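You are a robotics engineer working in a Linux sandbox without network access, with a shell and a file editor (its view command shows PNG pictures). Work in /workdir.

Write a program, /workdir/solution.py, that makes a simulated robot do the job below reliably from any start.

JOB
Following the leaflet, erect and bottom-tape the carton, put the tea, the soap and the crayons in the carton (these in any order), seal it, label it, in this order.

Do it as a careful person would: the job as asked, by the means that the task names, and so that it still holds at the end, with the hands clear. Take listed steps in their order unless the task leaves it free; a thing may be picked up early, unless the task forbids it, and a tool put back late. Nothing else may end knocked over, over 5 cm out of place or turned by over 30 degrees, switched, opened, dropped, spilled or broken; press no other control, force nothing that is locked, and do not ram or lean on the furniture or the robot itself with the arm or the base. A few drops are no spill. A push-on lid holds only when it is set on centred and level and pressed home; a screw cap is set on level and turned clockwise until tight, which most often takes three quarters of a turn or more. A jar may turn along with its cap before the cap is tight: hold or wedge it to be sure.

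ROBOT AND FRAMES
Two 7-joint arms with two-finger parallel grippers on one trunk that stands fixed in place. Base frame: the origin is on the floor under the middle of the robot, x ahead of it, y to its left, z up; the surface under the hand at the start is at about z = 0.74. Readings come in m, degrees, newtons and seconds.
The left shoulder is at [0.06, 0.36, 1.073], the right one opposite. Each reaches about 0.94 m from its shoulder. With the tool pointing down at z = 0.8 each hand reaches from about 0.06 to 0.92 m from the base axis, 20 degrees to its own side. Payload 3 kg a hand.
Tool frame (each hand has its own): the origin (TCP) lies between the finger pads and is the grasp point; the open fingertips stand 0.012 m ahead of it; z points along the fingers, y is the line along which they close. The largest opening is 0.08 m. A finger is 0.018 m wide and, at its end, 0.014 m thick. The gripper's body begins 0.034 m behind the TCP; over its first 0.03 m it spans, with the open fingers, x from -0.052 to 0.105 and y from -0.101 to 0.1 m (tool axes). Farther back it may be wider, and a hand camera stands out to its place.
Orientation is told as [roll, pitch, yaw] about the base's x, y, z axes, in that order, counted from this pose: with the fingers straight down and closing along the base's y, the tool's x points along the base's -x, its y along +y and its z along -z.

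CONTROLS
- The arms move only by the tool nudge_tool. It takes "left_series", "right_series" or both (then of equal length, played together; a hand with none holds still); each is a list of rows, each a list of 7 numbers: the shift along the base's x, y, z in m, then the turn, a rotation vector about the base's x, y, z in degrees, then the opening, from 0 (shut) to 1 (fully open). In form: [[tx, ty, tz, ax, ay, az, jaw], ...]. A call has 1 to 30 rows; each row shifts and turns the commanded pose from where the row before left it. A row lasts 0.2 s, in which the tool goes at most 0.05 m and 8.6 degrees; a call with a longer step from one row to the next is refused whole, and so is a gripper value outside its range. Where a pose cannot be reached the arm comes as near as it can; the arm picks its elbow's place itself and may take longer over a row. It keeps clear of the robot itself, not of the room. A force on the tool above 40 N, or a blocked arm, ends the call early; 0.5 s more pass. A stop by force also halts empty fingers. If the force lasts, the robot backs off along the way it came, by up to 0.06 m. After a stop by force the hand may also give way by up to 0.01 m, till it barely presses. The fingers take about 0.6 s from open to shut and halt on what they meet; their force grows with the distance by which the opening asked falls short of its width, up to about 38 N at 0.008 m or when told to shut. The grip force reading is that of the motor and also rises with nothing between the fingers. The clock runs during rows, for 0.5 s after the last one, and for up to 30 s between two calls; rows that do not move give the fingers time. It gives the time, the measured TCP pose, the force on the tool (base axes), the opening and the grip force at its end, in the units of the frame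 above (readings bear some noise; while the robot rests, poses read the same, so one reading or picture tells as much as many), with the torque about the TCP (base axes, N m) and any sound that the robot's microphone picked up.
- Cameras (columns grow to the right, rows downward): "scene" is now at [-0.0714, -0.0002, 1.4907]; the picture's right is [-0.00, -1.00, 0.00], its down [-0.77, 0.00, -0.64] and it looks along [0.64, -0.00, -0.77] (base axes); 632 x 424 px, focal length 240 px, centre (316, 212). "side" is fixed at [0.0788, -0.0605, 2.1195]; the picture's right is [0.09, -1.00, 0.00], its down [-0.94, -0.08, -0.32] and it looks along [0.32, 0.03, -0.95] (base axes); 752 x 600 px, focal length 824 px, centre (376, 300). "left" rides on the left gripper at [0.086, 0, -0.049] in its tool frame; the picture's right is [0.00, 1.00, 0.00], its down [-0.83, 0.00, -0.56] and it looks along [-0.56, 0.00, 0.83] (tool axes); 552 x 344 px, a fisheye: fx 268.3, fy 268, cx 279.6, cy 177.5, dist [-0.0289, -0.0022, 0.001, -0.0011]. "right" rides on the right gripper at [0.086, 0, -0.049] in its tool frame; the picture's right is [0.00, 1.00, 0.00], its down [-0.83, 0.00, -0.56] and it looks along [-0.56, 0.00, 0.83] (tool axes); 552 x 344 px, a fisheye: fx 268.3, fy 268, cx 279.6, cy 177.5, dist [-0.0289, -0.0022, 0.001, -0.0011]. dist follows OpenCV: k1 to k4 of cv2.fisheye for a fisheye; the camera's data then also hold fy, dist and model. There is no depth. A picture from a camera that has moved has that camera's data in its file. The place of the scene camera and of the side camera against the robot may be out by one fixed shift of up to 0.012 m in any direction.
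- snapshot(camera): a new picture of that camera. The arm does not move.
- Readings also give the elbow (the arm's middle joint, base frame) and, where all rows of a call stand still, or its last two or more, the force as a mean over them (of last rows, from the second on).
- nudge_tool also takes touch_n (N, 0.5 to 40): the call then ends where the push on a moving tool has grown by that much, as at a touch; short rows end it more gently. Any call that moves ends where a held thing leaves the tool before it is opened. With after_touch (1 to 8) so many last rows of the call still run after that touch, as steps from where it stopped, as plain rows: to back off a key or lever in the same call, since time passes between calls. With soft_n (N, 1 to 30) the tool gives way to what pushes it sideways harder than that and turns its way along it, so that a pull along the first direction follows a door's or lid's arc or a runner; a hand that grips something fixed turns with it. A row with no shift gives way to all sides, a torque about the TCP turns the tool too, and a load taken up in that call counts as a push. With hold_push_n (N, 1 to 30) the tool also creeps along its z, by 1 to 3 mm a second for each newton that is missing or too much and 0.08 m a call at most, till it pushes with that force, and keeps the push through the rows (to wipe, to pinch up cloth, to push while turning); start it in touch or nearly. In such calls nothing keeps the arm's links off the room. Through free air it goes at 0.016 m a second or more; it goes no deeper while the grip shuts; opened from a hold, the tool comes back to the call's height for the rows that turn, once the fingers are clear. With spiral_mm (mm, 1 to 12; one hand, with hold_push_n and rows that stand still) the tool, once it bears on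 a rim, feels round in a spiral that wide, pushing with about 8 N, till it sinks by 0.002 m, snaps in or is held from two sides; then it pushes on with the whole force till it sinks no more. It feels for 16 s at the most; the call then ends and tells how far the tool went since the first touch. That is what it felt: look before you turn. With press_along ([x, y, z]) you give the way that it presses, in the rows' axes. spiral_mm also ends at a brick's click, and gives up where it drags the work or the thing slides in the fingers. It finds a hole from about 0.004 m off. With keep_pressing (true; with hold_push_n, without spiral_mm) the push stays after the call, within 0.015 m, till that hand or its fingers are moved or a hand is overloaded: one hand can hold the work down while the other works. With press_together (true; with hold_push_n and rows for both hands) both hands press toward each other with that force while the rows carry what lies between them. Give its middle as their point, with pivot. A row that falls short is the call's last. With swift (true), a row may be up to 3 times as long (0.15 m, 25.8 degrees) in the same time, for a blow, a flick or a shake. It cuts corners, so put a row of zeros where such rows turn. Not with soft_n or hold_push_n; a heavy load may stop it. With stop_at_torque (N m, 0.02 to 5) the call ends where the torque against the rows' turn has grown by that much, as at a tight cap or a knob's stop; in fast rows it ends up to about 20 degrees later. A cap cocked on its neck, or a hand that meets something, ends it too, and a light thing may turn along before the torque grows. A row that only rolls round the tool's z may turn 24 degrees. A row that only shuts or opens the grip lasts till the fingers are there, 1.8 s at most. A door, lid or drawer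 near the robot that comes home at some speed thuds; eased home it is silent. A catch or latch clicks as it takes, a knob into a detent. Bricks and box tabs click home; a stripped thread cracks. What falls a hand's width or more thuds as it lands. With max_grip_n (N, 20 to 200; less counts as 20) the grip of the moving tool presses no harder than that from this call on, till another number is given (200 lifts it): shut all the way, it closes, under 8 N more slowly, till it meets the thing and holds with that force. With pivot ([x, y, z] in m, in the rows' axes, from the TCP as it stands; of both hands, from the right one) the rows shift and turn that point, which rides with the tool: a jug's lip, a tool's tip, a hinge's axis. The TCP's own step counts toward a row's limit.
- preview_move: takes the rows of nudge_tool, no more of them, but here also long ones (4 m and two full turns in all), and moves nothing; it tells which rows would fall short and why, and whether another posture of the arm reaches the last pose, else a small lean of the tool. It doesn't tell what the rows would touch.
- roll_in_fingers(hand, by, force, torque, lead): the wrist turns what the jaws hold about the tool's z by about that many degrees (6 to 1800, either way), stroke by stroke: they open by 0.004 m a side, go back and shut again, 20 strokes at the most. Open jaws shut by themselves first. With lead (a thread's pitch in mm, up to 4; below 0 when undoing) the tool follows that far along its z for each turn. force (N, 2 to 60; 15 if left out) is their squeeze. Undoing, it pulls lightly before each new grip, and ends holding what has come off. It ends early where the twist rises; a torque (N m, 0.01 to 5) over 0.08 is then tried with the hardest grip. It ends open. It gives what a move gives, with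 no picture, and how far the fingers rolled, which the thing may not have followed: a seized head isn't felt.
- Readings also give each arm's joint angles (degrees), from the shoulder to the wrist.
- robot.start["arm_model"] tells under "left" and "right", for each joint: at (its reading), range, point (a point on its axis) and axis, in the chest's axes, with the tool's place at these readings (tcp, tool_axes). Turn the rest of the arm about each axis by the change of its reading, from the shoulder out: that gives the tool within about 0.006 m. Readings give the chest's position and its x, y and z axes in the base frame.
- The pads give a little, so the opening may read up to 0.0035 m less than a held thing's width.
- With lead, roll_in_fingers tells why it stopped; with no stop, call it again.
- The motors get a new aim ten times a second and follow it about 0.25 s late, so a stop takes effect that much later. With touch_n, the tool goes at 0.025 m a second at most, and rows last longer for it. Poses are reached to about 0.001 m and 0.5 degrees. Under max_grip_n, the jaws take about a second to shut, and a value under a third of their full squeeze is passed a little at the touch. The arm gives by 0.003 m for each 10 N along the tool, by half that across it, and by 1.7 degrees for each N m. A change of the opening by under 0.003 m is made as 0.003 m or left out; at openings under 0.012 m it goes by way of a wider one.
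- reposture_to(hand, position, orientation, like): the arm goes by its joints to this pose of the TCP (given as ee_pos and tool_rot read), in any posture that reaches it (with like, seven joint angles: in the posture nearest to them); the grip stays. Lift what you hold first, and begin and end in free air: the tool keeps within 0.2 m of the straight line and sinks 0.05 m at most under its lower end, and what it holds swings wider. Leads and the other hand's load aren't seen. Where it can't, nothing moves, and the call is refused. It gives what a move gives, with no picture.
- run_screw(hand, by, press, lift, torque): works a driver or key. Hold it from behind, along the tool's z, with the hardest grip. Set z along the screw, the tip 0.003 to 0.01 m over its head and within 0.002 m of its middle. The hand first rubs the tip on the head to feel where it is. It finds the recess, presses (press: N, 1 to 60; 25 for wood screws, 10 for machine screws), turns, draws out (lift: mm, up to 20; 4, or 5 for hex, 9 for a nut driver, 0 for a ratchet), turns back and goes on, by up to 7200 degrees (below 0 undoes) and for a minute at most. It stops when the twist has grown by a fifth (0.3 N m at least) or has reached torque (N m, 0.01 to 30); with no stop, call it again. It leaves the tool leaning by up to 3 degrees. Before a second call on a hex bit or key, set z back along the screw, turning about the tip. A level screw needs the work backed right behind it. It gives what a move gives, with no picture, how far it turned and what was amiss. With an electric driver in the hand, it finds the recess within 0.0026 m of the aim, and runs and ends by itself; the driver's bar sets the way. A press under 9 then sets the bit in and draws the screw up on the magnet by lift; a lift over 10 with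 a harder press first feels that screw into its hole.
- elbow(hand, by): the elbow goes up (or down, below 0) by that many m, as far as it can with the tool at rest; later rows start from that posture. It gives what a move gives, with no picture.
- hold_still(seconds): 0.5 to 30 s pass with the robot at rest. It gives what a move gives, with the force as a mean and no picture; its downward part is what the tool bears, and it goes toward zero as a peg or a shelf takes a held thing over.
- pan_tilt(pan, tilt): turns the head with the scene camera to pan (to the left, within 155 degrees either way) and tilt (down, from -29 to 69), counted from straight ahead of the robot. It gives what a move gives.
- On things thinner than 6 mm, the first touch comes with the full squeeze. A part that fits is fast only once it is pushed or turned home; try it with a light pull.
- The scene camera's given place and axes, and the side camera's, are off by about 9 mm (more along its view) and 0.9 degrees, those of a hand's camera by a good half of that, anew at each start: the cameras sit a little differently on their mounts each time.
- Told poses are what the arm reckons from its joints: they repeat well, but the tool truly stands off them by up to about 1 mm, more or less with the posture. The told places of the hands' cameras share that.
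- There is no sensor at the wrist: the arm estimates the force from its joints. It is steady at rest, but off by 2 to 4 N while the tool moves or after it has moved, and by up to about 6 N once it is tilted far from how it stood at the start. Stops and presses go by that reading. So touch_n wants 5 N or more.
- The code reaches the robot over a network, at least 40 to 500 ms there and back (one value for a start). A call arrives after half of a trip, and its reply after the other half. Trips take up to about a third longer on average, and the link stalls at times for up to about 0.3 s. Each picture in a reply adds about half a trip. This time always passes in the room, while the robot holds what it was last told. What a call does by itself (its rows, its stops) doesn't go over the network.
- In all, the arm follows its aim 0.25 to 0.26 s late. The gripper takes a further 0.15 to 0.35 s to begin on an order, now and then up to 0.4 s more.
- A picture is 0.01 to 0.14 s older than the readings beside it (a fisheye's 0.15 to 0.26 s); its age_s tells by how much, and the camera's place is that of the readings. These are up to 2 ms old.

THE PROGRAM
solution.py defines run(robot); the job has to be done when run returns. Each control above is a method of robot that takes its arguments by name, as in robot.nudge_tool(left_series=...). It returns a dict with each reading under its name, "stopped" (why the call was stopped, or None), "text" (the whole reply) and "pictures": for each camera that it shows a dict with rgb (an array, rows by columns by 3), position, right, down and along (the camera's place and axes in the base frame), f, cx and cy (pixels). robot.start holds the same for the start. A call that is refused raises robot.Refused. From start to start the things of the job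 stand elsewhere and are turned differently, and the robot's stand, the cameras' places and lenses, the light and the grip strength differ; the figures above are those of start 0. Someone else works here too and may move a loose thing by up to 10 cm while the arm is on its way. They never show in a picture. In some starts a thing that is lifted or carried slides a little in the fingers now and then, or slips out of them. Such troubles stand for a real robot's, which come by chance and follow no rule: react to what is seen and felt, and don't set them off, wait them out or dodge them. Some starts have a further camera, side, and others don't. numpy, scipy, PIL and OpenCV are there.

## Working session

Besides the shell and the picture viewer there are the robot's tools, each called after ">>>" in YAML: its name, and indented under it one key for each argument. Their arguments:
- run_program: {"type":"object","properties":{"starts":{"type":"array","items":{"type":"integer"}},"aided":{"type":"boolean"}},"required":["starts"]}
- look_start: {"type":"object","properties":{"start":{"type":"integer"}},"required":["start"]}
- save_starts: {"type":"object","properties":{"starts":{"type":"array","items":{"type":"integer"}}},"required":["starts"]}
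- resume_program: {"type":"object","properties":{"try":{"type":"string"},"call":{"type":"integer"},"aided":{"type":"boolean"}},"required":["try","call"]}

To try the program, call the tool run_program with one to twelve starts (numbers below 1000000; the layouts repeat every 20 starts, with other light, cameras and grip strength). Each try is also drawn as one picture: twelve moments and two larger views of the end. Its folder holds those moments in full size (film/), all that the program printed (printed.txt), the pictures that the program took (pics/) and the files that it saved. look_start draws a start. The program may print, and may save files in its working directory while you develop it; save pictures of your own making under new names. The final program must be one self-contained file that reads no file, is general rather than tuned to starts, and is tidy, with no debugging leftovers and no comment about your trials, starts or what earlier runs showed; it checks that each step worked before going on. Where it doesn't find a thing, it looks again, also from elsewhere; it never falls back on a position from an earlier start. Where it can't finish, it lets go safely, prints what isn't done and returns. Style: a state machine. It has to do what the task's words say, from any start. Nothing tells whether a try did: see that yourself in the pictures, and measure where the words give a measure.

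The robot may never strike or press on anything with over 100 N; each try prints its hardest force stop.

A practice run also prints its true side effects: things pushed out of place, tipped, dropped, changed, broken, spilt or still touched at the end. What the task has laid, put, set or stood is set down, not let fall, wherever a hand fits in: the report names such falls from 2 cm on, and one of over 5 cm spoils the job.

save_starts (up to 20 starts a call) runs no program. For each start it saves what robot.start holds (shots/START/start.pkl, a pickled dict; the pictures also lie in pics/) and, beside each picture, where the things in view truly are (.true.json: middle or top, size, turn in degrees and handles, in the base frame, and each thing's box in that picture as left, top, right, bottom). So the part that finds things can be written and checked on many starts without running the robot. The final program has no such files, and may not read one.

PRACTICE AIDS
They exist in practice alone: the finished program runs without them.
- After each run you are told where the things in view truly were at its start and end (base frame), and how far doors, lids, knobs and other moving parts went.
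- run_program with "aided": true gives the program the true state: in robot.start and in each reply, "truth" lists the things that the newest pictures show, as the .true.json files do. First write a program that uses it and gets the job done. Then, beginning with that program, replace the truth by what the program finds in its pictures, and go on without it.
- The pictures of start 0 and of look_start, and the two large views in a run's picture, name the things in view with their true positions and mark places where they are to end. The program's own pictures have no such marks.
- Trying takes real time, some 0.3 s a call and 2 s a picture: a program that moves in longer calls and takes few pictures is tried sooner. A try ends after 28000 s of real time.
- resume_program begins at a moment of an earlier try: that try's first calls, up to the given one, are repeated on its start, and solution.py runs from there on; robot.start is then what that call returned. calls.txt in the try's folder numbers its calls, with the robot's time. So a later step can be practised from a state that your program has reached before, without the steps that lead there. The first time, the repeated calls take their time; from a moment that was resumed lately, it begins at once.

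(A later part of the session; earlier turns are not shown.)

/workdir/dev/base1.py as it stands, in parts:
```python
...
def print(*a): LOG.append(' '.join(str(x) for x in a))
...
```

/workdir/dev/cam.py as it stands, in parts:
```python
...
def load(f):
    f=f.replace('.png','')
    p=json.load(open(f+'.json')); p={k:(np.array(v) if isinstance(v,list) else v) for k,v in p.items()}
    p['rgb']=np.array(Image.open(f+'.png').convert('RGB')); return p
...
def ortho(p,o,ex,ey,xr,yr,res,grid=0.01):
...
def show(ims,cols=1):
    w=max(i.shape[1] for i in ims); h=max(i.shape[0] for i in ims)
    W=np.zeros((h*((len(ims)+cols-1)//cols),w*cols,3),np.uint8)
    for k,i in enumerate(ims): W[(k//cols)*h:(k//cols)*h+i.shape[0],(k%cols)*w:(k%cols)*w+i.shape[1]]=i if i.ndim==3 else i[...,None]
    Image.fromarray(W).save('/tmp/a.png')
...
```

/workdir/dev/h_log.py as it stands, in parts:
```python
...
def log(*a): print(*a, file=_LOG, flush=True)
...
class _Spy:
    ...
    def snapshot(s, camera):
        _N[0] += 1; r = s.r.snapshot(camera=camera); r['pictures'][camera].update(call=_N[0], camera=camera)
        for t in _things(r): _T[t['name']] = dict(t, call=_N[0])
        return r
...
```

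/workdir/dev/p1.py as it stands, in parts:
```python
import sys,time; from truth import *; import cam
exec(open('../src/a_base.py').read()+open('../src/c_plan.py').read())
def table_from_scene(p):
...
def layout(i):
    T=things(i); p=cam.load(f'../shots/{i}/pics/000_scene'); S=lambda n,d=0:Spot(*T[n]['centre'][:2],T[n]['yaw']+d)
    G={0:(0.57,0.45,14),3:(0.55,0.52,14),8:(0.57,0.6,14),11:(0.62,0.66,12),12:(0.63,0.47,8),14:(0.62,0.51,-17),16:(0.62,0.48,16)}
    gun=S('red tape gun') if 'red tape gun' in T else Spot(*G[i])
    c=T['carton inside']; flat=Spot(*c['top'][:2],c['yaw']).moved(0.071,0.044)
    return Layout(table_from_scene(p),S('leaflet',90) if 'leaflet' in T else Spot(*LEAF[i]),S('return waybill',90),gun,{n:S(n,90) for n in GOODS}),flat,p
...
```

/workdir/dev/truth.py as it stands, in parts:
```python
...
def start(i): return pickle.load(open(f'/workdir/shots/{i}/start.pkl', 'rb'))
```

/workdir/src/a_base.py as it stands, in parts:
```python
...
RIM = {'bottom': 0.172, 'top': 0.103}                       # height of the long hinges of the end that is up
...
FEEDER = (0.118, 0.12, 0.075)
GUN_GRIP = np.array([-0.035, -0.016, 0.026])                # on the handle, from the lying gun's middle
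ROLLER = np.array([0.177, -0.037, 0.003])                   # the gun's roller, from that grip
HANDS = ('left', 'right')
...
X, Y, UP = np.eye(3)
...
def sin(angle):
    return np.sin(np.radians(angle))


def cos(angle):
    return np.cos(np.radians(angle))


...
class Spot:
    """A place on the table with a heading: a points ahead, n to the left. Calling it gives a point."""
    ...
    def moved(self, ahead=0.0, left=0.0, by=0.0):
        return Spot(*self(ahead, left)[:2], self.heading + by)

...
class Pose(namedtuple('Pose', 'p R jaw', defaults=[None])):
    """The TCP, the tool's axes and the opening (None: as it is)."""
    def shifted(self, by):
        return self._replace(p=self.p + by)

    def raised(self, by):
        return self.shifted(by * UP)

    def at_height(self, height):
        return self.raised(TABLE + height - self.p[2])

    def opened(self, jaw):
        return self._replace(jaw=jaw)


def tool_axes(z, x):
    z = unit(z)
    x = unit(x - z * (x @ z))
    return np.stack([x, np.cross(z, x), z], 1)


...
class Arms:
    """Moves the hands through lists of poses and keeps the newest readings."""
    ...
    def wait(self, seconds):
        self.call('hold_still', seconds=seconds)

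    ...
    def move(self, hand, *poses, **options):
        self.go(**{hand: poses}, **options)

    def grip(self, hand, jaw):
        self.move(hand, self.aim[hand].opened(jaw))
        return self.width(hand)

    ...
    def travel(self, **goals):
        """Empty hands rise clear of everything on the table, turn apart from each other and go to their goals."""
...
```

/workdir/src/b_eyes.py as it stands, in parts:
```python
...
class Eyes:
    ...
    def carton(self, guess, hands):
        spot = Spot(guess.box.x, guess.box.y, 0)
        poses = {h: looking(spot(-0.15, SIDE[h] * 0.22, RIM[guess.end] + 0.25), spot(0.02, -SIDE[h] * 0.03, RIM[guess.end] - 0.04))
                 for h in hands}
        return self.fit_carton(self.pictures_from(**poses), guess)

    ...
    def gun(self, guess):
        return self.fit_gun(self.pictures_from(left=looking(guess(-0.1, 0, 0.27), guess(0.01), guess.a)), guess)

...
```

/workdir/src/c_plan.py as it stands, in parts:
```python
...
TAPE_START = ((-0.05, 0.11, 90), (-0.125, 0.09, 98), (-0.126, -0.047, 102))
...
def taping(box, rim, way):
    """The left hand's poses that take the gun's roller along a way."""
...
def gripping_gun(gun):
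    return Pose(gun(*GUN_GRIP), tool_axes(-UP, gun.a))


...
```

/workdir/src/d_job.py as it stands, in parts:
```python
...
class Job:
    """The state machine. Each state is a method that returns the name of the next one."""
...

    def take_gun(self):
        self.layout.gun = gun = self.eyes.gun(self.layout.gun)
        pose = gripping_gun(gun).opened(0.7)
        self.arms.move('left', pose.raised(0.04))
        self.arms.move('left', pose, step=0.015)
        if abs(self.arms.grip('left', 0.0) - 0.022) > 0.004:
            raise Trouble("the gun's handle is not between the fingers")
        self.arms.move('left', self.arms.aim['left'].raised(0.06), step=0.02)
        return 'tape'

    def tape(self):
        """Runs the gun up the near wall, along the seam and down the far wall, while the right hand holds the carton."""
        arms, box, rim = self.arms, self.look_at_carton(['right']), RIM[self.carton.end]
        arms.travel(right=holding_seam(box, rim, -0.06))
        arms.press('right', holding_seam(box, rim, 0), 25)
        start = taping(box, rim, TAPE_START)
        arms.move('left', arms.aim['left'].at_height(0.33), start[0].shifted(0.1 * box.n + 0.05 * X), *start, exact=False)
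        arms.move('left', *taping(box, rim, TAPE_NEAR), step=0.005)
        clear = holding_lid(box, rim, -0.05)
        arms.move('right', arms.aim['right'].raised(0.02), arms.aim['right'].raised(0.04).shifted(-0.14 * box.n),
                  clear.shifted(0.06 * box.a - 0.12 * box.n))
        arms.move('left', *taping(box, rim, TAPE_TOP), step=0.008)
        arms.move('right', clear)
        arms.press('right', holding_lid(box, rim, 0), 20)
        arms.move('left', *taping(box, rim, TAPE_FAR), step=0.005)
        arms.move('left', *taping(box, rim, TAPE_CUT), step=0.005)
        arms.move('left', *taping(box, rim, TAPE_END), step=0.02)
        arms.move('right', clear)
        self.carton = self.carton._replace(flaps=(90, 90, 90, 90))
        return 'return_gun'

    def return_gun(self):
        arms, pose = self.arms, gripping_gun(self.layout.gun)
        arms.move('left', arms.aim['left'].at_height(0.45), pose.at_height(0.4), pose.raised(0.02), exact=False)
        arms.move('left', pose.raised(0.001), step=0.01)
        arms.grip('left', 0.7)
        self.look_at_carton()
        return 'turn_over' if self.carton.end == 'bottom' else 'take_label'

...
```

View /workdir/runs/048_start3/film.png

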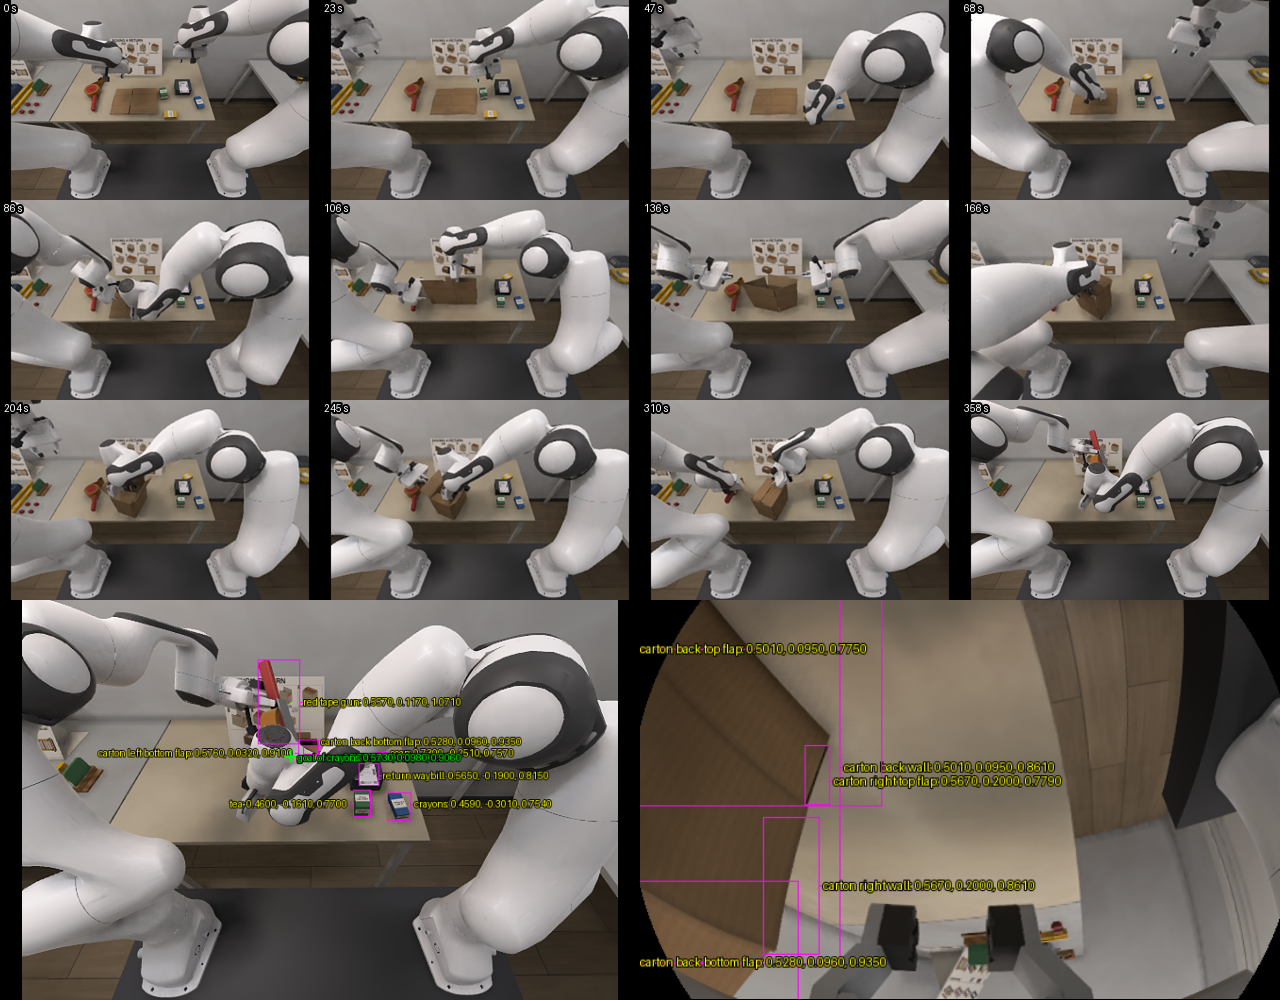

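```bash
cd /workdir && ls runs/047_start3/pics | grep png | tail -4; ls runs/048_start3/pics | grep png; python3 - <<'E'
import sys; sys.path.insert(0,'dev')
from cam import *
import glob
f=sorted(glob.glob('runs/047_start3/pics/*_left.png'))[-1]; p=load(f)
a=np.radians(10); ex=[np.cos(a),np.sin(a),0]; ey=[-np.sin(a),np.cos(a),0]
o=ortho(p,[0.534,0.504,0.74+0.042],ex,ey,(-0.17,0.18),(-0.09,0.09),0.0005,0.01)
q=load(sorted(glob.glob('runs/048_start3/pics/*_right.png'))[-1])
show([o,p['rgb'],q['rgb']]+[load(f)['rgb'] for f in sorted(glob.glob('runs/047_start3/pics/*_left.png'))[1:2]],2)
E
grep -rn "torque\|tq" runs/0[0-3]*/log.txt | head -3; grep -n "def rep" -A8 dev/base1.py
```

```text
148_left.png
149_right.png
151_left.png
157_right.png
158_right.png
runs/007_start10/log.txt:7:left_ft_torque: [0.05, -0.02, 0.15]
runs/007_start10/log.txt:15:right_ft_torque: [0.06, 0.02, 0.07]
124:    def rep(s, tag='', hands=HANDS):
125-        o = f'{s.n} {tag}'
126-        for h in hands:
127-            p, R = s.pose(h)
128-            o += f" | {h[0]} {p} e{np.round((p - s.cmd[h][0]) * 1000, 1)} F{s.force(h)} w{s.last[h + '_width']}"
129-        print(o)
130-    def carton(s, tag=''):
131-        ab = lambda n: ''.join(w[0] for w in n.split()[1:3])
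132-        print('   ', tag, ' '.join(f"{ab(n)}={t['now']:.0f}" for n, t in sorted(s.T.items(), key=lambda q: q[0].split()[2:3]) if 'now' in t), s.T['carton inside'].get('top'), s.T['carton inside'].get('yaw'))
```

View /tmp/a.png

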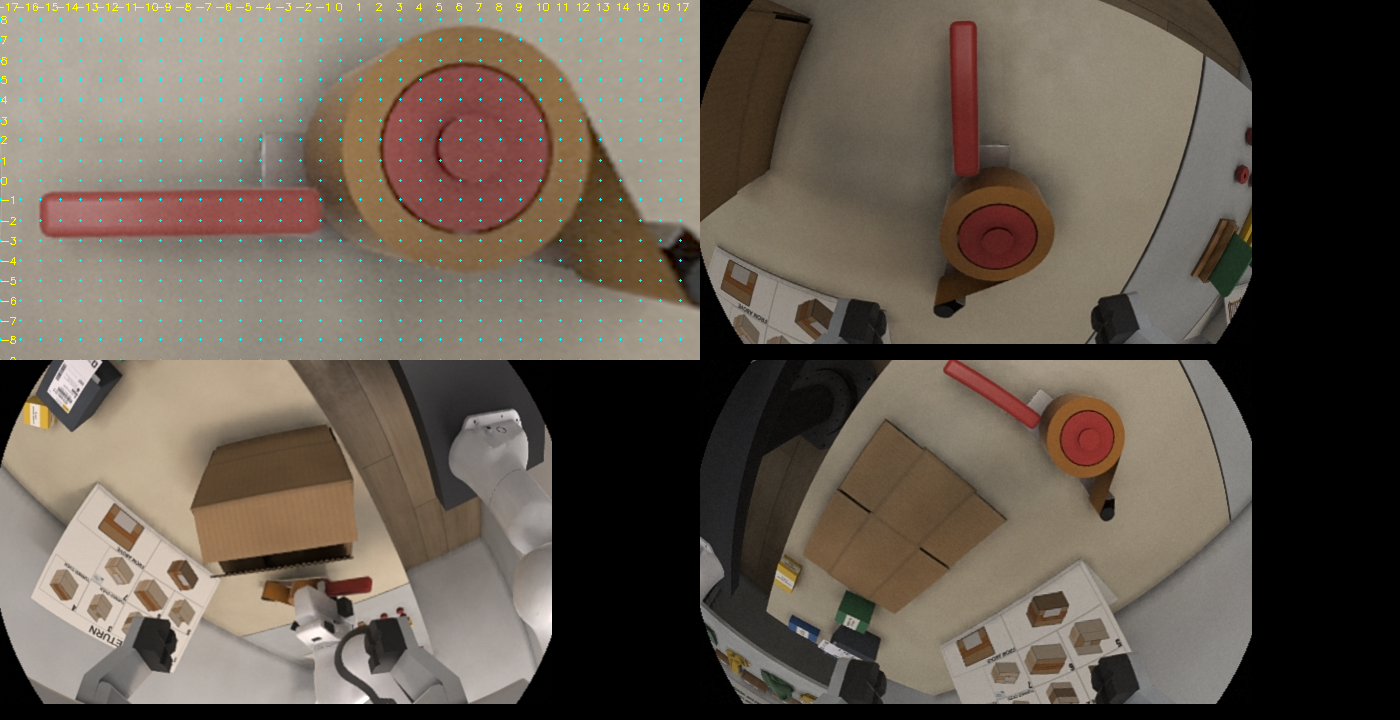

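```bash
cd /workdir && cat > dev/x2.py <<'E'
def _x(self):
    arms = self.arms; gun = self.layout.gun
    def show(t):
        self.eyes.robot.snapshot('scene'); g = _T['red tape gun']; r = arms.reading
        log('   >', t, g['centre'], g['yaw'], g['tilt'], 'F', r['left_wrist_force'], 'T', r['left_ft_torque'], r['left_grasp_force'])
    for gx, gz in ((-0.035, 0.026), (-0.025, 0.029)):
        pose = Pose(gun(gx, -0.016, gz), tool_axes(-UP, gun.a), 0.5)
        arms.travel(left=pose.raised(0.04)); arms.move('left', pose, step=0.015); show('before'); arms.grip('left', 0.0); pose = pose.opened(0.0); show('shut')
        arms.move('left', pose.raised(0.01), step=0.003); show('10')
        arms.move('left', pose.raised(0.06), step=0.005); show('60'); arms.wait(3); show('wait')
        arms.move('left', pose, step=0.005); arms.grip('left', 0.5); show('down')
        g = _T['red tape gun']; gun = Spot(*g['centre'][:2], g['yaw'])
Job.take_gun = _x
E
./B truth resume=47_3@118 extra=dev/x2.py
```

```text
(no output)
```

>>> resume_program:
  try: "047_start3"
  call: 118
  aided: true

```text
start 3: the program ran to its end; ended at 334 s after 28 calls; force stops 0; side effects: none; picture: runs/049_start3/film.png
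truly, at the start (base frame, m): tea middle [0.534, -0.035, 0.77], turned 101.0 degrees; carton inside top [0.445, 0.25, 0.813], turned -90.0 degrees; soap middle [0.355, -0.08, 0.757], turned -178.0 degrees; crayons middle [0.459, -0.301, 0.754], turned 99.0 degrees; return waybill middle [0.565, -0.19, 0.815], turned -90.0 degrees; label feeder middle [0.591, -0.19, 0.777], turned -90.0 degrees; carton left wall middle [0.49, 0.28, 0.748], turned to 2.0 degrees (shut 90.0, open 0.0); carton left bottom flap middle [0.408, 0.28, 0.748], turned to 0.0 degrees (shut 90.0, open 0.0); carton front bottom flap middle [0.404, 0.25, 0.742], turned to 0.0 degrees (shut 90.0, open 0.0); carton left top flap middle [0.572, 0.28, 0.748], turned to 0.0 degrees (shut 90.0, open 0.0); carton front top flap middle [0.576, 0.25, 0.742], turned to 0.0 degrees (shut 90.0, open 0.0); carton back wall middle [0.49, 0.11, 0.751], turned to 178.0 degrees (shut 90.0, open 0.0); carton back bottom flap middle [0.404, 0.11, 0.751], turned to 0.0 degrees (shut 90.0, open 0.0); carton back top flap middle [0.576, 0.11, 0.751], turned to 0.0 degrees (shut 90.0, open 0.0); carton right wall middle [0.49, 0.08, 0.744], turned to 2.0 degrees (shut 90.0, open 0.0); carton right bottom flap middle [0.408, 0.08, 0.744], turned to -0.0 degrees (shut 90.0, open 0.0)
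truly, at the end (base frame, m): carton middle [0.474, 0.255, 0.861], turned 158.0 degrees; tea middle [0.46, -0.161, 0.77], turned 90.0 degrees; carton inside top [0.448, 0.188, 0.906], turned 158.0 degrees; soap middle [0.73, -0.251, 0.757], turned -150.0 degrees; crayons middle [0.459, -0.301, 0.754], turned 99.0 degrees; return waybill middle [0.565, -0.19, 0.815], turned -90.0 degrees; red tape gun middle [0.536, 0.502, 0.769], turned 10.0 degrees; carton front top flap middle [0.474, 0.254, 0.775], turned to 1.6 degrees (shut 90.0, open 0.0); carton back bottom flap middle [0.427, 0.15, 0.934], turned to 52.3 degrees (shut 90.0, open 0.0); carton right bottom flap middle [0.383, 0.212, 0.909], turned to 88.6 degrees (shut 90.0, open 0.0); carton back wall middle [0.416, 0.124, 0.861], turned to 92.4 degrees (shut 90.0, open 0.0); carton front bottom flap middle [0.464, 0.229, 0.934], turned to 52.6 degrees (shut 90.0, open 0.0); carton left bottom flap middle [0.507, 0.166, 0.909], turned to 88.6 degrees (shut 90.0, open 0.0); carton right top flap middle [0.351, 0.227, 0.779], turned to 0.4 degrees (shut 90.0, open 0.0); carton right wall middle [0.35, 0.227, 0.861], turned to 87.6 degrees (shut 90.0, open 0.0); carton left top flap middle [0.54, 0.152, 0.779], turned to -0.8 degrees (shut 90.0, open 0.0)
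truly, parts that move: carton left wall turns from 90 (shut) to 0 (open) degrees: 2 at the start, 2 to 134.6 on the way, 87.6 at the end; carton left bottom flap turns from 90 (shut) to 0 (open) degrees: 0 at the start, 0 to 112.7 on the way, 88.6 at the end; carton front bottom flap turns from 90 (shut) to 0 (open) degrees: 0 at the start, -74.5 to 91 on the way, 52.6 at the end; carton left top flap turns from 90 (shut) to 0 (open) degrees: 0 at the start, -0.9 to 0 on the way, -0.8 at the end; carton front top flap turns from 90 (shut) to 0 (open) degrees: 0 at the start, 0 to 5.5 on the way, 1.6 at the end; carton back wall turns from 90 (shut) to 0 (open) degrees: 178 at the start, 45.4 to 178 on the way, 92.4 at the end; carton back bottom flap turns from 90 (shut) to 0 (open) degrees: 0 at the start, -82 to 90.3 on the way, 52.3 at the end; carton back top flap turns from 90 (shut) to 0 (open) degrees: 0 at the start, -0.4 to 5.7 on the way, 1.7 at the end
```

```bash
cd /workdir && bash L | grep '>'
```

```text
   > before [0.534, 0.504, 0.769] 10.0 0 F [-0.7, -0.4, 1.3] T [0.04, -0.01, 0.1] 0.0
   > shut [0.534, 0.504, 0.769] 10.0 0 F [-1.2, -0.4, 0.8] T [0.03, -0.09, 0.15] 19.9
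   > 10 [0.534, 0.503, 0.777] 10.0 3 F [-1.0, -0.2, -3.0] T [-0.19, 0.01, 0.04] 19.9
   > 60 [0.532, 0.502, 0.815] 10.0 19 F [0.4, 0.0, -2.3] T [-0.25, 0.06, 0.14] 20.3
   > wait [0.532, 0.502, 0.815] 10.0 19 F [0.5, 0.0, -2.2] T [-0.25, 0.03, 0.14] 20.2
   > down [0.536, 0.503, 0.769] 10.0 0 F [-1.1, 0.5, 2.1] T [-0.04, -0.15, 0.01] 0.0
   > before [0.536, 0.503, 0.769] 10.0 0 F [0.2, -0.4, 1.4] T [0.05, -0.03, 0.04] 0.0
   > shut [0.536, 0.502, 0.769] 10.0 0 F [0.5, -0.2, 1.6] T [-0.02, -0.07, 0.04] 20.3
   > 10 [0.536, 0.502, 0.778] 10.0 0 F [1.2, 0.2, -3.3] T [-0.04, 0.25, -0.08] 20.1
   > 60 [0.536, 0.501, 0.828] 10.0 0 F [-0.2, -1.2, -3.8] T [-0.15, 0.05, 0.01] 19.4
   > wait [0.536, 0.501, 0.828] 10.0 0 F [-0.2, -1.3, -3.6] T [-0.14, 0.06, 0.01] 20.4
   > down [0.536, 0.502, 0.769] 10.0 0 F [0.1, 0.5, 0.9] T [-0.16, -0.17, 0.07] 0.0
```

```bash
cd /workdir && grep -rn "grasp_force" runs/0[0-4]*/log.txt runs/0[0-4]*/printed.txt | awk -F: '$NF>1' | head; cat dev/e25.py dev/e26.py | cut -c1-200; for r in 037 038 039; do echo $r; cut -c1-150 runs/${r}*/log.txt | head -40; done; python3 -c "
import pickle; s=pickle.load(open('shots/3/start.pkl','rb')); print([j['range'] for j in s['arm_model']['left']['joints']],[j['range'] for j in s['arm_model']['right']['joints']])"
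```

```text
runs/007_start10/log.txt:9:left_grasp_force: 25.9
runs/002_start10/printed.txt:1:dict_keys(['stopped', 'text', 'time_s', 'left_ee_pos', 'left_tool_rot', 'left_wrist_force', 'left_ft_torque', 'left_width', 'left_grasp_force', 'left_joint angles', 'left_elbow', 'right_ee_pos', 'right_tool_rot', 'right_wrist_force', 'right_ft_torque', 'right_width', 'right_grasp_force', 'right_joint angles', 'right_elbow', 'chest position', 'chest axes', 'head pan, tilt', 'truth', 'pictures', 'arm_model'])
def main(b):
    c = V(0.547, 0.09, 0.74); A = rot(UP, 3.1) @ X; N = np.cross(UP, A)
    b.cmd['right'] = (b.cmd['right'][0] - UP * 0.0054, b.cmd['right'][1])
    b.move('right', b.cmd['right'][0] - UP * 0.007)
    Q = lambda x, z, a=125: gunP(c + x * A + z * UP, a, -A)
    b.move('left', *Q(-0.125, 0.125)); b.rep(); print(b.last['left_joint angles'])
    for x in (0.114, 0.11, 0.106, 0.102):
        b.move('left', *Q(-x, 0.125), step=0.003); b.rep(x)
    for x, z in ((0.102, 0.14), (0.102, 0.155), (0.104, 0.167), (0.11, 0.176), (0.108, 0.186), (0.1, 0.191), (0.092, 0.189), (0.088, 0.182)):
        b.move('left', *Q(-x, z, np.interp(z, (0.14, 0.19), (125, 105)) if x > 0.1 else 105), step=0.005); b.rep((x, z))
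    for x in (-0.07, -0.04):
        b.move('left', *Q(x, 0.182, 105), step=0.005); b.rep(x)
    tube(b); print(b.T['red tape gun'])
    p = b.cmd['right'][0]
    b.go(right=[(p + UP * 0.06,), (c - 0.25 * N + 0.3 * UP + 0.05 * A, None, 1.0), (None, rpy(0, 0, 90))]); b.rep()
    b.move('right', *look_pose(c - 0.15 * N - 0.18 * A + 0.26 * UP, c - 0.08 * A + 0.16 * UP, UP)); b.snap('right'); tube(b)
def main(b):
    c = V(0.547, 0.09, 0.74); A = rot(UP, 3.1) @ X; N = np.cross(UP, A)
    b.cmd['left'] = (b.cmd['left'][0] - V(0.001, -0.001, 0.0029), b.cmd['left'][1])
    Q = lambda x, z, a: gunP(c + x * A + z * UP, a, -A)
    RH = lean(N, 20); P = lambda z: at(c - 0.06 * A - 0.045 * N + z * UP, RH, (0.008, 0, 0.012))
    b.go(right=[(c - 0.25 * N + 0.27 * UP - 0.05 * A, RH, 0.3)])
    for x, a in ((0.0, 90), (0.05, 70), (0.092, 55)):
        b.go(left=[Q(x - 0.02, 0.182, a + 8), Q(x, 0.182, a)], step=0.008); b.rep(x, ['left'])
    b.go(right=[P(0.22), P(0.19)]); b.move('right', *P(0.166), step=0.005); b.rep(); b.snap('right'); tube(b)
    for x, z in ((0.1, 0.186), (0.109, 0.185), (0.113, 0.176), (0.111, 0.168), (0.103, 0.164), (0.103, 0.145), (0.103, 0.125)):
        b.move('left', *Q(x, z, np.interp(z, (0.17, 0.186), (25, 50))), step=0.005); b.rep((x, z))
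    print(b.last['left_joint angles']); tube(b)
    b.move('left', *Q(0.12, 0.125, 25), step=0.005); b.rep()
    b.move('left', *Q(0.15, 0.13, 35), step=0.005); b.rep()
    b.go(right=[P(0.22), (c - 0.2 * N + 0.26 * UP,), look_pose(c - 0.17 * N + 0.19 * A + 0.26 * UP, c + 0.1 * A + 0.16 * UP, UP) + (1,)]); b.snap('right'); tube(b)
037
  # 2 ['heard: rip, rip']
2 0.0 | l [0.5107 0.0838 1.1029] e[ 0.5 -1.2  3.9] F[0.1 0.  9.8] w0.0218
  # 3 ['heard: rip, rip, rip']
3 0.05 | l [0.6231 0.0901 1.1025] e[ 0.3 -1.   1.5] F[ 0.5 -2.1  1.1] w0.0218
  # 4 ['heard: rip']
4 0.092 | l [0.7114 0.0952 1.0878] e[ 1.3 -0.6 -0.4] F[ 1.4 -1.  -2.4] w0.0218
6  | l [0.711  0.0953 1.088 ] e[ 0.9 -0.5 -0.2] F[ 1.1 -0.6 -2.5] w0.0218 | r [0.4902 0.0454 0.9278] e[0.9 0.2 7.8] F[ 0.6  1.4 16.2] w0.0241
   tube [0.5474 0.09   0.861 ] yaw -176.9 th 88.4  bb=90 fb=90 lb=90 rb=90
10 (0.1, 0.186) | l [0.7325 0.0961 1.0849] e[ 0.2 -0.9 -0.5] F[ 0.5 -0.3 -4.4] w0.0218 | r [0.4902 0.0453 0.9278] e[0.9 0.1 7.8] F[ 0.1  1.1 16.7] w0.
11 (0.109, 0.185) | l [0.7462 0.0966 1.0822] e[ 0.6 -1.2  0.2] F[ 1.   0.1 -4.9] w0.0218 | r [0.4903 0.0452 0.9278] e[ 1.  -0.   7.8] F[-0.3  0.6 17. 
12 (0.113, 0.176) | l [0.7859 0.0988 1.0464] e[ 0.9 -1.1 -0.1] F[ 1.7  0.6 -4. ] w0.0218 | r [0.4903 0.0451 0.9278] e[ 1.  -0.1  7.8] F[-0.2  0.5 17. 
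  # 13 ['left hand out of reach, approached as far as the arm can: row 6 (row 6: joint 7 at its end (1 is at the shoulder); short by 0.007 m and 2.0 d
Traceback (most recent call last):
  File "solution.py", line 137, in run
    try: main(Bot(robot))
         ~~~~^^^^^^^^^^^^
  File "solution.py", line 172, in main
    b.move('left', *Q(x, z, np.interp(z, (0.17, 0.186), (25, 50))), step=0.005); b.rep((x, z))
    ~~~~~~^^^^^^^^^^^^^^^^^^^^^^^^^^^^^^^^^^^^^^^^^^^^^^^^^^^^^^^^^^^^^^^^^^^^^
  File "solution.py", line 123, in move
    def move(s, h, p=None, R=None, jaw=None, **kw): return s.go(**{h: [(p, R, jaw)]}, **kw)
                                                           ~~~~^^^^^^^^^^^^^^^^^^^^^^^^^^^^
  File "solution.py", line 121, in go
    if any('out of reach' in k for k in s.last): raise RuntimeError('SHORT')
                                                 ^^^^^^^^^^^^^^^^^^^^^^^^^^^
RuntimeError: SHORT

038
  # 1 ['heard: rip']
1 (0.111, 0.168) | l [0.7867 0.1008 1.0439] e[2.8 1.  6.2] F[ 9.2 -0.9  7.1] w0.0218 | r [0.4902 0.0452 0.9279] e[-0.3  0.2  0. ] F[-0.5  0.8 16.5] w0
2 (0.103, 0.164) | l [0.781  0.102  1.0455] e[ 5.1  2.6 11.8] F[20.3  0.6 15. ] w0.0218 | r [0.4879 0.0456 0.9278] e[-2.6  0.6 -0.1] F[-6.   0.3 16.5]
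  STOP 3 stopped in row 4 (left hand): the force on the tool passed its limit at 40 N (the readings
Traceback (most recent call last):
  File "solution.py", line 137, in run
    try: main(Bot(robot))
         ~~~~^^^^^^^^^^^^
  File "solution.py", line 166, in main
    b.move('left', *Q(x, z, 34), step=0.005); b.rep((x, z))
    ~~~~~~^^^^^^^^^^^^^^^^^^^^^^^^^^^^^^^^^^
  File "solution.py", line 123, in move
    def move(s, h, p=None, R=None, jaw=None, **kw): return s.go(**{h: [(p, R, jaw)]}, **kw)
                                                           ~~~~^^^^^^^^^^^^^^^^^^^^^^^^^^^^
  File "solution.py", line 118, in go
    if 'touch_n' not in kw: raise RuntimeError('STOP')
                            ^^^^^^^^^^^^^^^^^^^^^^^^^^
RuntimeError: STOP

039
1 (0.125, 0.18) | l [0.7976 0.1007 1.0492] e[-0.2  0.1 -0.5] F[ 0.2 -1.  -4.1] w0.0218 | r [0.4905 0.045  0.9279] e[0. 0. 0.] F[ 0.3  0.5 16.4] w0.024
2 (0.125, 0.16) | l [0.7975 0.1018 1.0299] e[-0.3  1.2  0.2] F[ 0.5  0.  -3.3] w0.0218 | r [0.4905 0.045  0.9279] e[0. 0. 0.] F[ 0.4  0.7 16.4] w0.024
  # 3 ['heard: rip']
3 (0.111, 0.16) | l [0.7848 0.1003 1.0305] e[0.9 0.5 0.8] F[ 6.6 -0.7 -4.5] w0.0221 | r [0.4898 0.0453 0.9278] e[-0.7  0.3 -0.1] F[-2.9  0.8 16.9] w0.
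  # 4 ['heard: rip']
4 (0.111, 0.145) | l [0.7851 0.1012 1.0158] e[1.2 1.4 1.1] F[ 5.4 -0.4 -3.7] w0.0224 | r [0.4898 0.0453 0.9278] e[-0.7  0.3 -0.1] F[-3.   0.4 17.5] w0
  # 5 ['heard: rip']
5 (0.111, 0.125) | l [0.785  0.1002 0.9957] e[1.1 0.4 1. ] F[ 6.4  0.2 -2.3] w0.0224 | r [0.4898 0.0453 0.9278] e[-0.7  0.3 -0.1] F[-3.   0.5 17.3] w0
[31.4, 56.6, -39.7, 79.9, 121.9, 101.8, 112.1]
   tube [0.5455 0.0916 0.861 ] yaw -175.5 th 88.4  bb=90 fb=90 lb=90 rb=90
{'name': 'red tape gun', 'centre': [0.745, 0.101, 0.988], 'size': [0.307, 0.125, 0.058], 'yaw': -177.0, 'tilt': 90, 'foot_top_z': [0.847, 1.129], 'han
8 40 | l [0.77   0.1001 1.0081] e[0.4 1.  1. ] F[ 6.1  0.4 -4.8] w0.0224 | r [0.4898 0.0453 0.9278] e[-0.7  0.3 -0.1] F[-2.8  1.1 16.9] w0.0241
  # 9 ['heard: snap']
9 46 | l [0.7547 0.099  1.0186] e[0.5 0.8 0.6] F[ 7.1 -0.1 -4.8] w0.0224 | r [0.4898 0.0453 0.9278] e[-0.7  0.3 -0.1] F[-2.7  0.9 17.2] w0.0241
10 52 | l [0.7403 0.0984 1.0283] e[0.6 1.  1. ] F[ 7.8 -1.1 -4.3] w0.0224 | r [0.4898 0.0452 0.9278] e[-0.7  0.2 -0.1] F[-2.5  0.6 16.8] w0.0241
11 58 | l [0.7255 0.0971 1.0353] e[0.2 0.4 0.6] F[ 7.3  0.9 -4.1] w0.0224 | r [0.4899 0.0451 0.9278] e[-0.6  0.1 -0.1] F[-3.1  0.7 17.3] w0.0241
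12 64 | l [0.7109 0.0966 1.0418] e[0.6 0.8 1.5] F[ 7.6 -0.1 -3.3] w0.0224 | r [0.4899 0.0451 0.9278] e[-0.6  0.1 -0.1] F[-2.1  0.9 16.5] w0.0241
13 70 | l [0.6959 0.0957 1.0476] e[1.2 0.7 3.6] F[9.  0.4 2.2] w0.0224 | r [0.4899 0.0451 0.9277] e[-0.6  0.1 -0.2] F[-2.3  0.9 16.5] w0.0241
14  | l [0.7219 0.0973 1.0443] e[-0.8  0.8  0.3] F[ 0.9  0.  -4.6] w0.0221 | r [0.49   0.0451 0.9278] e[-0.5  0.1 -0.1] F[-2.6  0.3 17.2] w0.0241
   tube [0.5447 0.091  0.861 ] yaw -175.2 th 88.4  bb=90 fb=90 lb=90 rb=90
19  | l [0.7224 0.097  1.1388] e[-0.3  0.5 -0.2] F[ 1.5 -0.7 -5.7] w0.0218 | r [0.698  0.0172 0.9737] e[-1.  -0.5 -7.2] F[ 0.8 -0.1  1.8] w0.0795Traceback (most recent call last):
  File "<string>", line 2, in <module>
    import pickle; s=pickle.load(open('shots/3/start.pkl','rb')); print([j['range'] for j in s['arm_model']['left']['joints']],[j['range'] for j in s['arm_model']['right']['joints']])
                                                                                             ~~~~~~~~~~~~~~~~~~~~~~^^^^^^^^^^
KeyError: 'joints'
```

```bash
cd /workdir && python3 - <<'E'
s=open('src/a_base.py').read()
s=s.replace("np.array([-0.035, -0.016, 0.026])","np.array([-0.022, -0.016, 0.029])").replace("np.array([0.177, -0.037, 0.003])","np.array([0.164, -0.037, 0.0])  ")
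open('src/a_base.py','w').write(s)
s=open('src/d_job.py').read()
s=s.replace("""        pose = gripping_gun(gun).opened(0.7)
        self.arms.move('left', pose.raised(0.04))
        self.arms.move('left', pose, step=0.015)
""","""        pose = gripping_gun(gun).opened(0.55)
        behind = pose.shifted(-0.012 * gun.a)
        self.arms.move('left', behind.raised(0.12), behind.raised(0.04))
        self.arms.move('left', behind, pose, step=0.01)
""")
s=s.replace("""        self.arms.move('left', self.arms.aim['left'].raised(0.06), step=0.02)
""","""        self.arms.move('left', self.arms.aim['left'].raised(0.03), step=0.005)
        self.arms.move('left', *self.gun_way(), step=0.025, exact=False)
""")
s=s.replace("""    def take_gun(self):
""","""    def gun_way(self):
        \"\"\"From over the gun's place to beside the carton. The gun is rolled on edge first, where its weight cannot twist it.\"\"\"
        box, lying = self.carton.box, gripping_gun(self.layout.gun)
        on_edge, hanging = taping(box.moved(left=0.16), RIM['bottom'], ((0.14, 0.2, 165), (0.0, 0.1, 100)))
        return [lying.at_height(0.2), on_edge._replace(p=(lying.at_height(0.38).p + on_edge.p) / 2), hanging]

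    def take_gun(self):
""")
s=s.replace("""        start = taping(box, rim, TAPE_START)
        arms.move('left', arms.aim['left'].at_height(0.33), start[0].shifted(0.1 * box.n + 0.05 * X), *start, exact=False)
""","""        arms.move('left', *taping(box, rim, TAPE_START), step=0.025)
""")
s=s.replace("""        arms.move('left', arms.aim['left'].at_height(0.45), pose.at_height(0.4), pose.raised(0.02), exact=False)
        arms.move('left', pose.raised(0.001), step=0.01)
        arms.grip('left', 0.7)
""","""        arms.move('left', *self.gun_way()[::-1], pose.raised(0.06), step=0.025, exact=False)
        arms.move('left', pose, step=0.008)
        arms.grip('left', 0.55)
        arms.move('left', pose.shifted(-0.012 * self.layout.gun.a))
""")
open('src/d_job.py','w').write(s)
E
cat > dev/x3.py <<'E'
_mv = Arms.move
def _mv2(self, hand, *poses, **o):
    if hand == 'left' and _sys._getframe(1).f_code.co_name == 'tape':
        for p in poses: _mv(self, hand, p, **o)
        self.robot.snapshot('scene'); g = _T['red tape gun']; P = self.pose('left')
        log('   > gun in hand', np.round((np.array(g['centre']) - P.p) @ P.R * 1000), np.round((np.array(g['handles'][0]) - P.p) @ P.R * 1000), {n.split()[1][0] + n.split()[2][0]: round(t['now']) for n, t in _T.items() if 'now' in t and abs(t['now']) > 3}, _T['carton inside']['top'], _T['carton inside']['yaw'])
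    else: _mv(self, hand, *poses, **o)
Arms.move = _mv2
E
./B truth resume=47_3@118 extra=dev/x3.py stop=turn_over
```

```text
(no output)
```

>>> resume_program:
  try: "047_start3"
  call: 118
  aided: true

```text
start 3: the program ran to its end; ended at 414 s after 66 calls; force stops 0; side effects: none; picture: runs/050_start3/film.png
truly, at the start (base frame, m): tea middle [0.534, -0.035, 0.77], turned 101.0 degrees; carton inside top [0.445, 0.25, 0.813], turned -90.0 degrees; soap middle [0.355, -0.08, 0.757], turned -178.0 degrees; crayons middle [0.459, -0.301, 0.754], turned 99.0 degrees; return waybill middle [0.565, -0.19, 0.815], turned -90.0 degrees; label feeder middle [0.591, -0.19, 0.777], turned -90.0 degrees; carton left wall middle [0.49, 0.28, 0.748], turned to 2.0 degrees (shut 90.0, open 0.0); carton left bottom flap middle [0.408, 0.28, 0.748], turned to 0.0 degrees (shut 90.0, open 0.0); carton front bottom flap middle [0.404, 0.25, 0.742], turned to 0.0 degrees (shut 90.0, open 0.0); carton left top flap middle [0.572, 0.28, 0.748], turned to 0.0 degrees (shut 90.0, open 0.0); carton front top flap middle [0.576, 0.25, 0.742], turned to 0.0 degrees (shut 90.0, open 0.0); carton back wall middle [0.49, 0.11, 0.751], turned to 178.0 degrees (shut 90.0, open 0.0); carton back bottom flap middle [0.404, 0.11, 0.751], turned to 0.0 degrees (shut 90.0, open 0.0); carton back top flap middle [0.576, 0.11, 0.751], turned to 0.0 degrees (shut 90.0, open 0.0); carton right wall middle [0.49, 0.08, 0.744], turned to 2.0 degrees (shut 90.0, open 0.0); carton right bottom flap middle [0.408, 0.08, 0.744], turned to -0.0 degrees (shut 90.0, open 0.0)
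truly, at the end (base frame, m): carton middle [0.473, 0.25, 0.861], turned 157.0 degrees; tea middle [0.46, -0.161, 0.77], turned 90.0 degrees; soap middle [0.73, -0.251, 0.757], turned -150.0 degrees; crayons middle [0.459, -0.301, 0.754], turned 99.0 degrees; return waybill middle [0.565, -0.19, 0.815], turned -90.0 degrees; carton back bottom flap middle [0.423, 0.146, 0.934], turned to 52.8 degrees (shut 90.0, open 0.0); carton front bottom flap middle [0.462, 0.224, 0.934], turned to 52.6 degrees (shut 90.0, open 0.0); carton right bottom flap middle [0.381, 0.209, 0.909], turned to 88.6 degrees (shut 90.0, open 0.0); carton back wall middle [0.412, 0.12, 0.861], turned to 92.4 degrees (shut 90.0, open 0.0); carton right wall middle [0.349, 0.224, 0.861], turned to 87.6 degrees (shut 90.0, open 0.0); carton left bottom flap middle [0.504, 0.16, 0.909], turned to 88.6 degrees (shut 90.0, open 0.0); carton back top flap middle [0.412, 0.12, 0.775], turned to 1.0 degrees (shut 90.0, open 0.0); carton right top flap middle [0.349, 0.224, 0.779], turned to 0.4 degrees (shut 90.0, open 0.0); carton front top flap middle [0.473, 0.249, 0.775], turned to 1.3 degrees (shut 90.0, open 0.0)
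truly, parts that move: carton left wall turns from 90 (shut) to 0 (open) degrees: 2 at the start, 2 to 2 on the way, 2 at the end; carton left bottom flap turns from 90 (shut) to 0 (open) degrees: 0 at the start, 0 to 90 on the way, 88.6 at the end; carton front bottom flap turns from 90 (shut) to 0 (open) degrees: 0 at the start, 0 to 90.3 on the way, 52.6 at the end; carton left top flap turns from 90 (shut) to 0 (open) degrees: 0 at the start, 0 to 0 on the way, 0 at the end; carton front top flap turns from 90 (shut) to 0 (open) degrees: 0 at the start, 0 to 3.7 on the way, 1.3 at the end; carton back wall turns from 90 (shut) to 0 (open) degrees: 178 at the start, 92.4 to 178 on the way, 92.4 at the end; carton back bottom flap turns from 90 (shut) to 0 (open) degrees: 0 at the start, 0 to 90.4 on the way, 52.8 at the end; carton back top flap turns from 90 (shut) to 0 (open) degrees: 0 at the start, 0 to 4 on the way, 1 at the end
stopped at turn_over
```

```bash
cd /workdir && bash L
```

```text
/workdir/runs/050_start3
== take_gun @118
119 pictures_from+3 t293 L F0,0,1 w80.0 
   see gun (0.534, 0.504) heading 10.0
121 take_gun+4 t300 L F-1,-1,2 w43.8 
122 take_gun+5 t302 L F-2,0,1 w43.8 
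123 take_gun+6 t304 L F-1,0,1 w22.0 
124 take_gun+8 t306 L F0,-1,-3 w22.0 
125 take_gun+9 t313 L F-2,2,-2 w22.0 
== tape @125
   see carton ((0.444, 0.189) heading -21.7, 87.6, (88.6, 88.6, 52.6, 52.3), 'bottom')
127 tape+3 t317 R F-2,2,2 w32.0 
128 tape+4 t319 R F-2,1,7 w32.2 
129 tape+4 t320 R F-2,1,8 w32.2 
130 tape+4 t321 R F-1,2,9 w32.0 
131 tape+4 t323 R F-3,2,16 w32.0 
132 tape+4 t324 R F-1,2,20 w32.0 
133 tape+4 t325 R F-3,2,22 w32.0 
134 tape+5 t327 L F-2,2,-1 w22.0 
135 tape+5 t329 L F-3,1,-3 w22.0 
136 tape+5 t332 L F-2,2,-1 w22.0 
   > gun in hand [ 27. -17.   8.] [-66.  -0.  -7.] {'bb': 90, 'fb': 90, 'rb': 90, 'bw': 92, 'rw': 88, 'lb': 90, 'ft': 4} [0.445, 0.182, 0.906] 158.0
138 tape+6 t334 L F-7,3,-1 w22.6 
139 tape+6 t335 L F-7,3,-3 w22.8 
140 tape+6 t337 L F-6,2,-2 w22.8 
141 tape+6 t338 L F-4,2,-1 w22.8 
142 tape+6 t340 L F-4,2,-2 w22.0 
143 tape+6 t341 L F-3,0,-1 w22.0 
144 tape+6 t342 L F-4,2,-2 w22.0 
145 tape+6 t343 L F-4,1,0 w22.0 
146 tape+6 t344 L F-3,1,7 w22.4 
147 tape+6 t346 L F-3,1,1 w22.6 
   > gun in hand [ 28. -16.   6.] [-65.  -4.  -4.] {'bb': 90, 'fb': 90, 'rb': 90, 'bw': 92, 'rw': 88, 'lb': 90, 'ft': 3} [0.445, 0.182, 0.906] 158.0
149 tape+8 t350 R F0,1,2 w24.0 
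150 tape+10 t353 L F-4,2,4 w23.0 
151 tape+10 t355 L F-4,2,6 w23.2 
152 tape+10 t358 L F-4,2,8 w23.4 
153 tape+10 t361 L F-3,0,6 w22.0 
   > gun in hand [ 27. -17.  14.] [-60.   1. -21.] {'bb': 88, 'fb': 53, 'rb': 90, 'bw': 92, 'rw': 88, 'lb': 90, 'bt': 3} [0.444, 0.179, 0.906] 158.0
155 tape+11 t363 R F0,2,0 w24.0 
156 tape+12 t365 R F-1,2,1 w24.0 
157 tape+12 t366 R F-1,1,1 w24.0 
158 tape+12 t367 R F-2,1,7 w24.0 
159 tape+12 t369 R F0,1,14 w24.0 
160 tape+12 t370 R F-1,0,16 w24.0 
161 tape+12 t370 R F-1,0,18 w24.0 
162 tape+13 t372 L F-3,1,-2 w22.0 
163 tape+13 t375 L F-2,2,-2 w22.0 
164 tape+13 t377 L F-3,1,-3 w22.0 
165 tape+13 t378 L F-2,0,-1 w22.0 
166 tape+13 t380 L F-1,1,-2 w22.0 
167 tape+13 t382 L F0,0,-2 w22.0 
   > gun in hand [ 27. -17.  15.] [-60.  -1. -20.] {'bb': 90, 'fb': 53, 'rb': 90, 'bw': 92, 'rw': 88, 'lb': 90} [0.444, 0.181, 0.906] 158.0
169 tape+14 t384 L F0,-1,-3 w22.6 
170 tape+14 t386 L F0,0,-1 w22.6 
171 tape+14 t388 L F1,-1,1 w22.6 
   > gun in hand [ 27. -17.  15.] [-60.  -3. -21.] {'bb': 90, 'fb': 53, 'rb': 90, 'bw': 92, 'rw': 88, 'lb': 90} [0.444, 0.181, 0.906] 158.0
173 tape+15 t389 L F-3,1,-2 w22.0 
174 tape+15 t392 L F-3,2,-2 w22.0 
   > gun in hand [ 27. -18.  14.] [-61.  -1. -18.] {'bb': 90, 'fb': 53, 'rb': 90, 'bw': 92, 'rw': 88, 'lb': 90} [0.444, 0.181, 0.906] 158.0
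176 tape+16 t393 R F-1,1,0 w24.0 
== return_gun @176
177 return_gun+2 t400 L F0,1,-2 w22.0 
178 return_gun+2 t403 L F1,0,-2 w22.0 
179 return_gun+3 t405 L F-1,0,0 w22.0 
180 return_gun+4 t406 L F0,-2,2 w44.0 
181 return_gun+5 t408 L F1,-1,1 w44.0 
182 pictures_from+3 t413 L F0,0,1 w80.0 R F0,1,0 w80.0 
   see carton ((0.442, 0.184) heading -23.0, 87.6, (88.6, 88.6, 52.6, 52.8), 'bottom')
== turn_over @184
real 168 cpu 1
```

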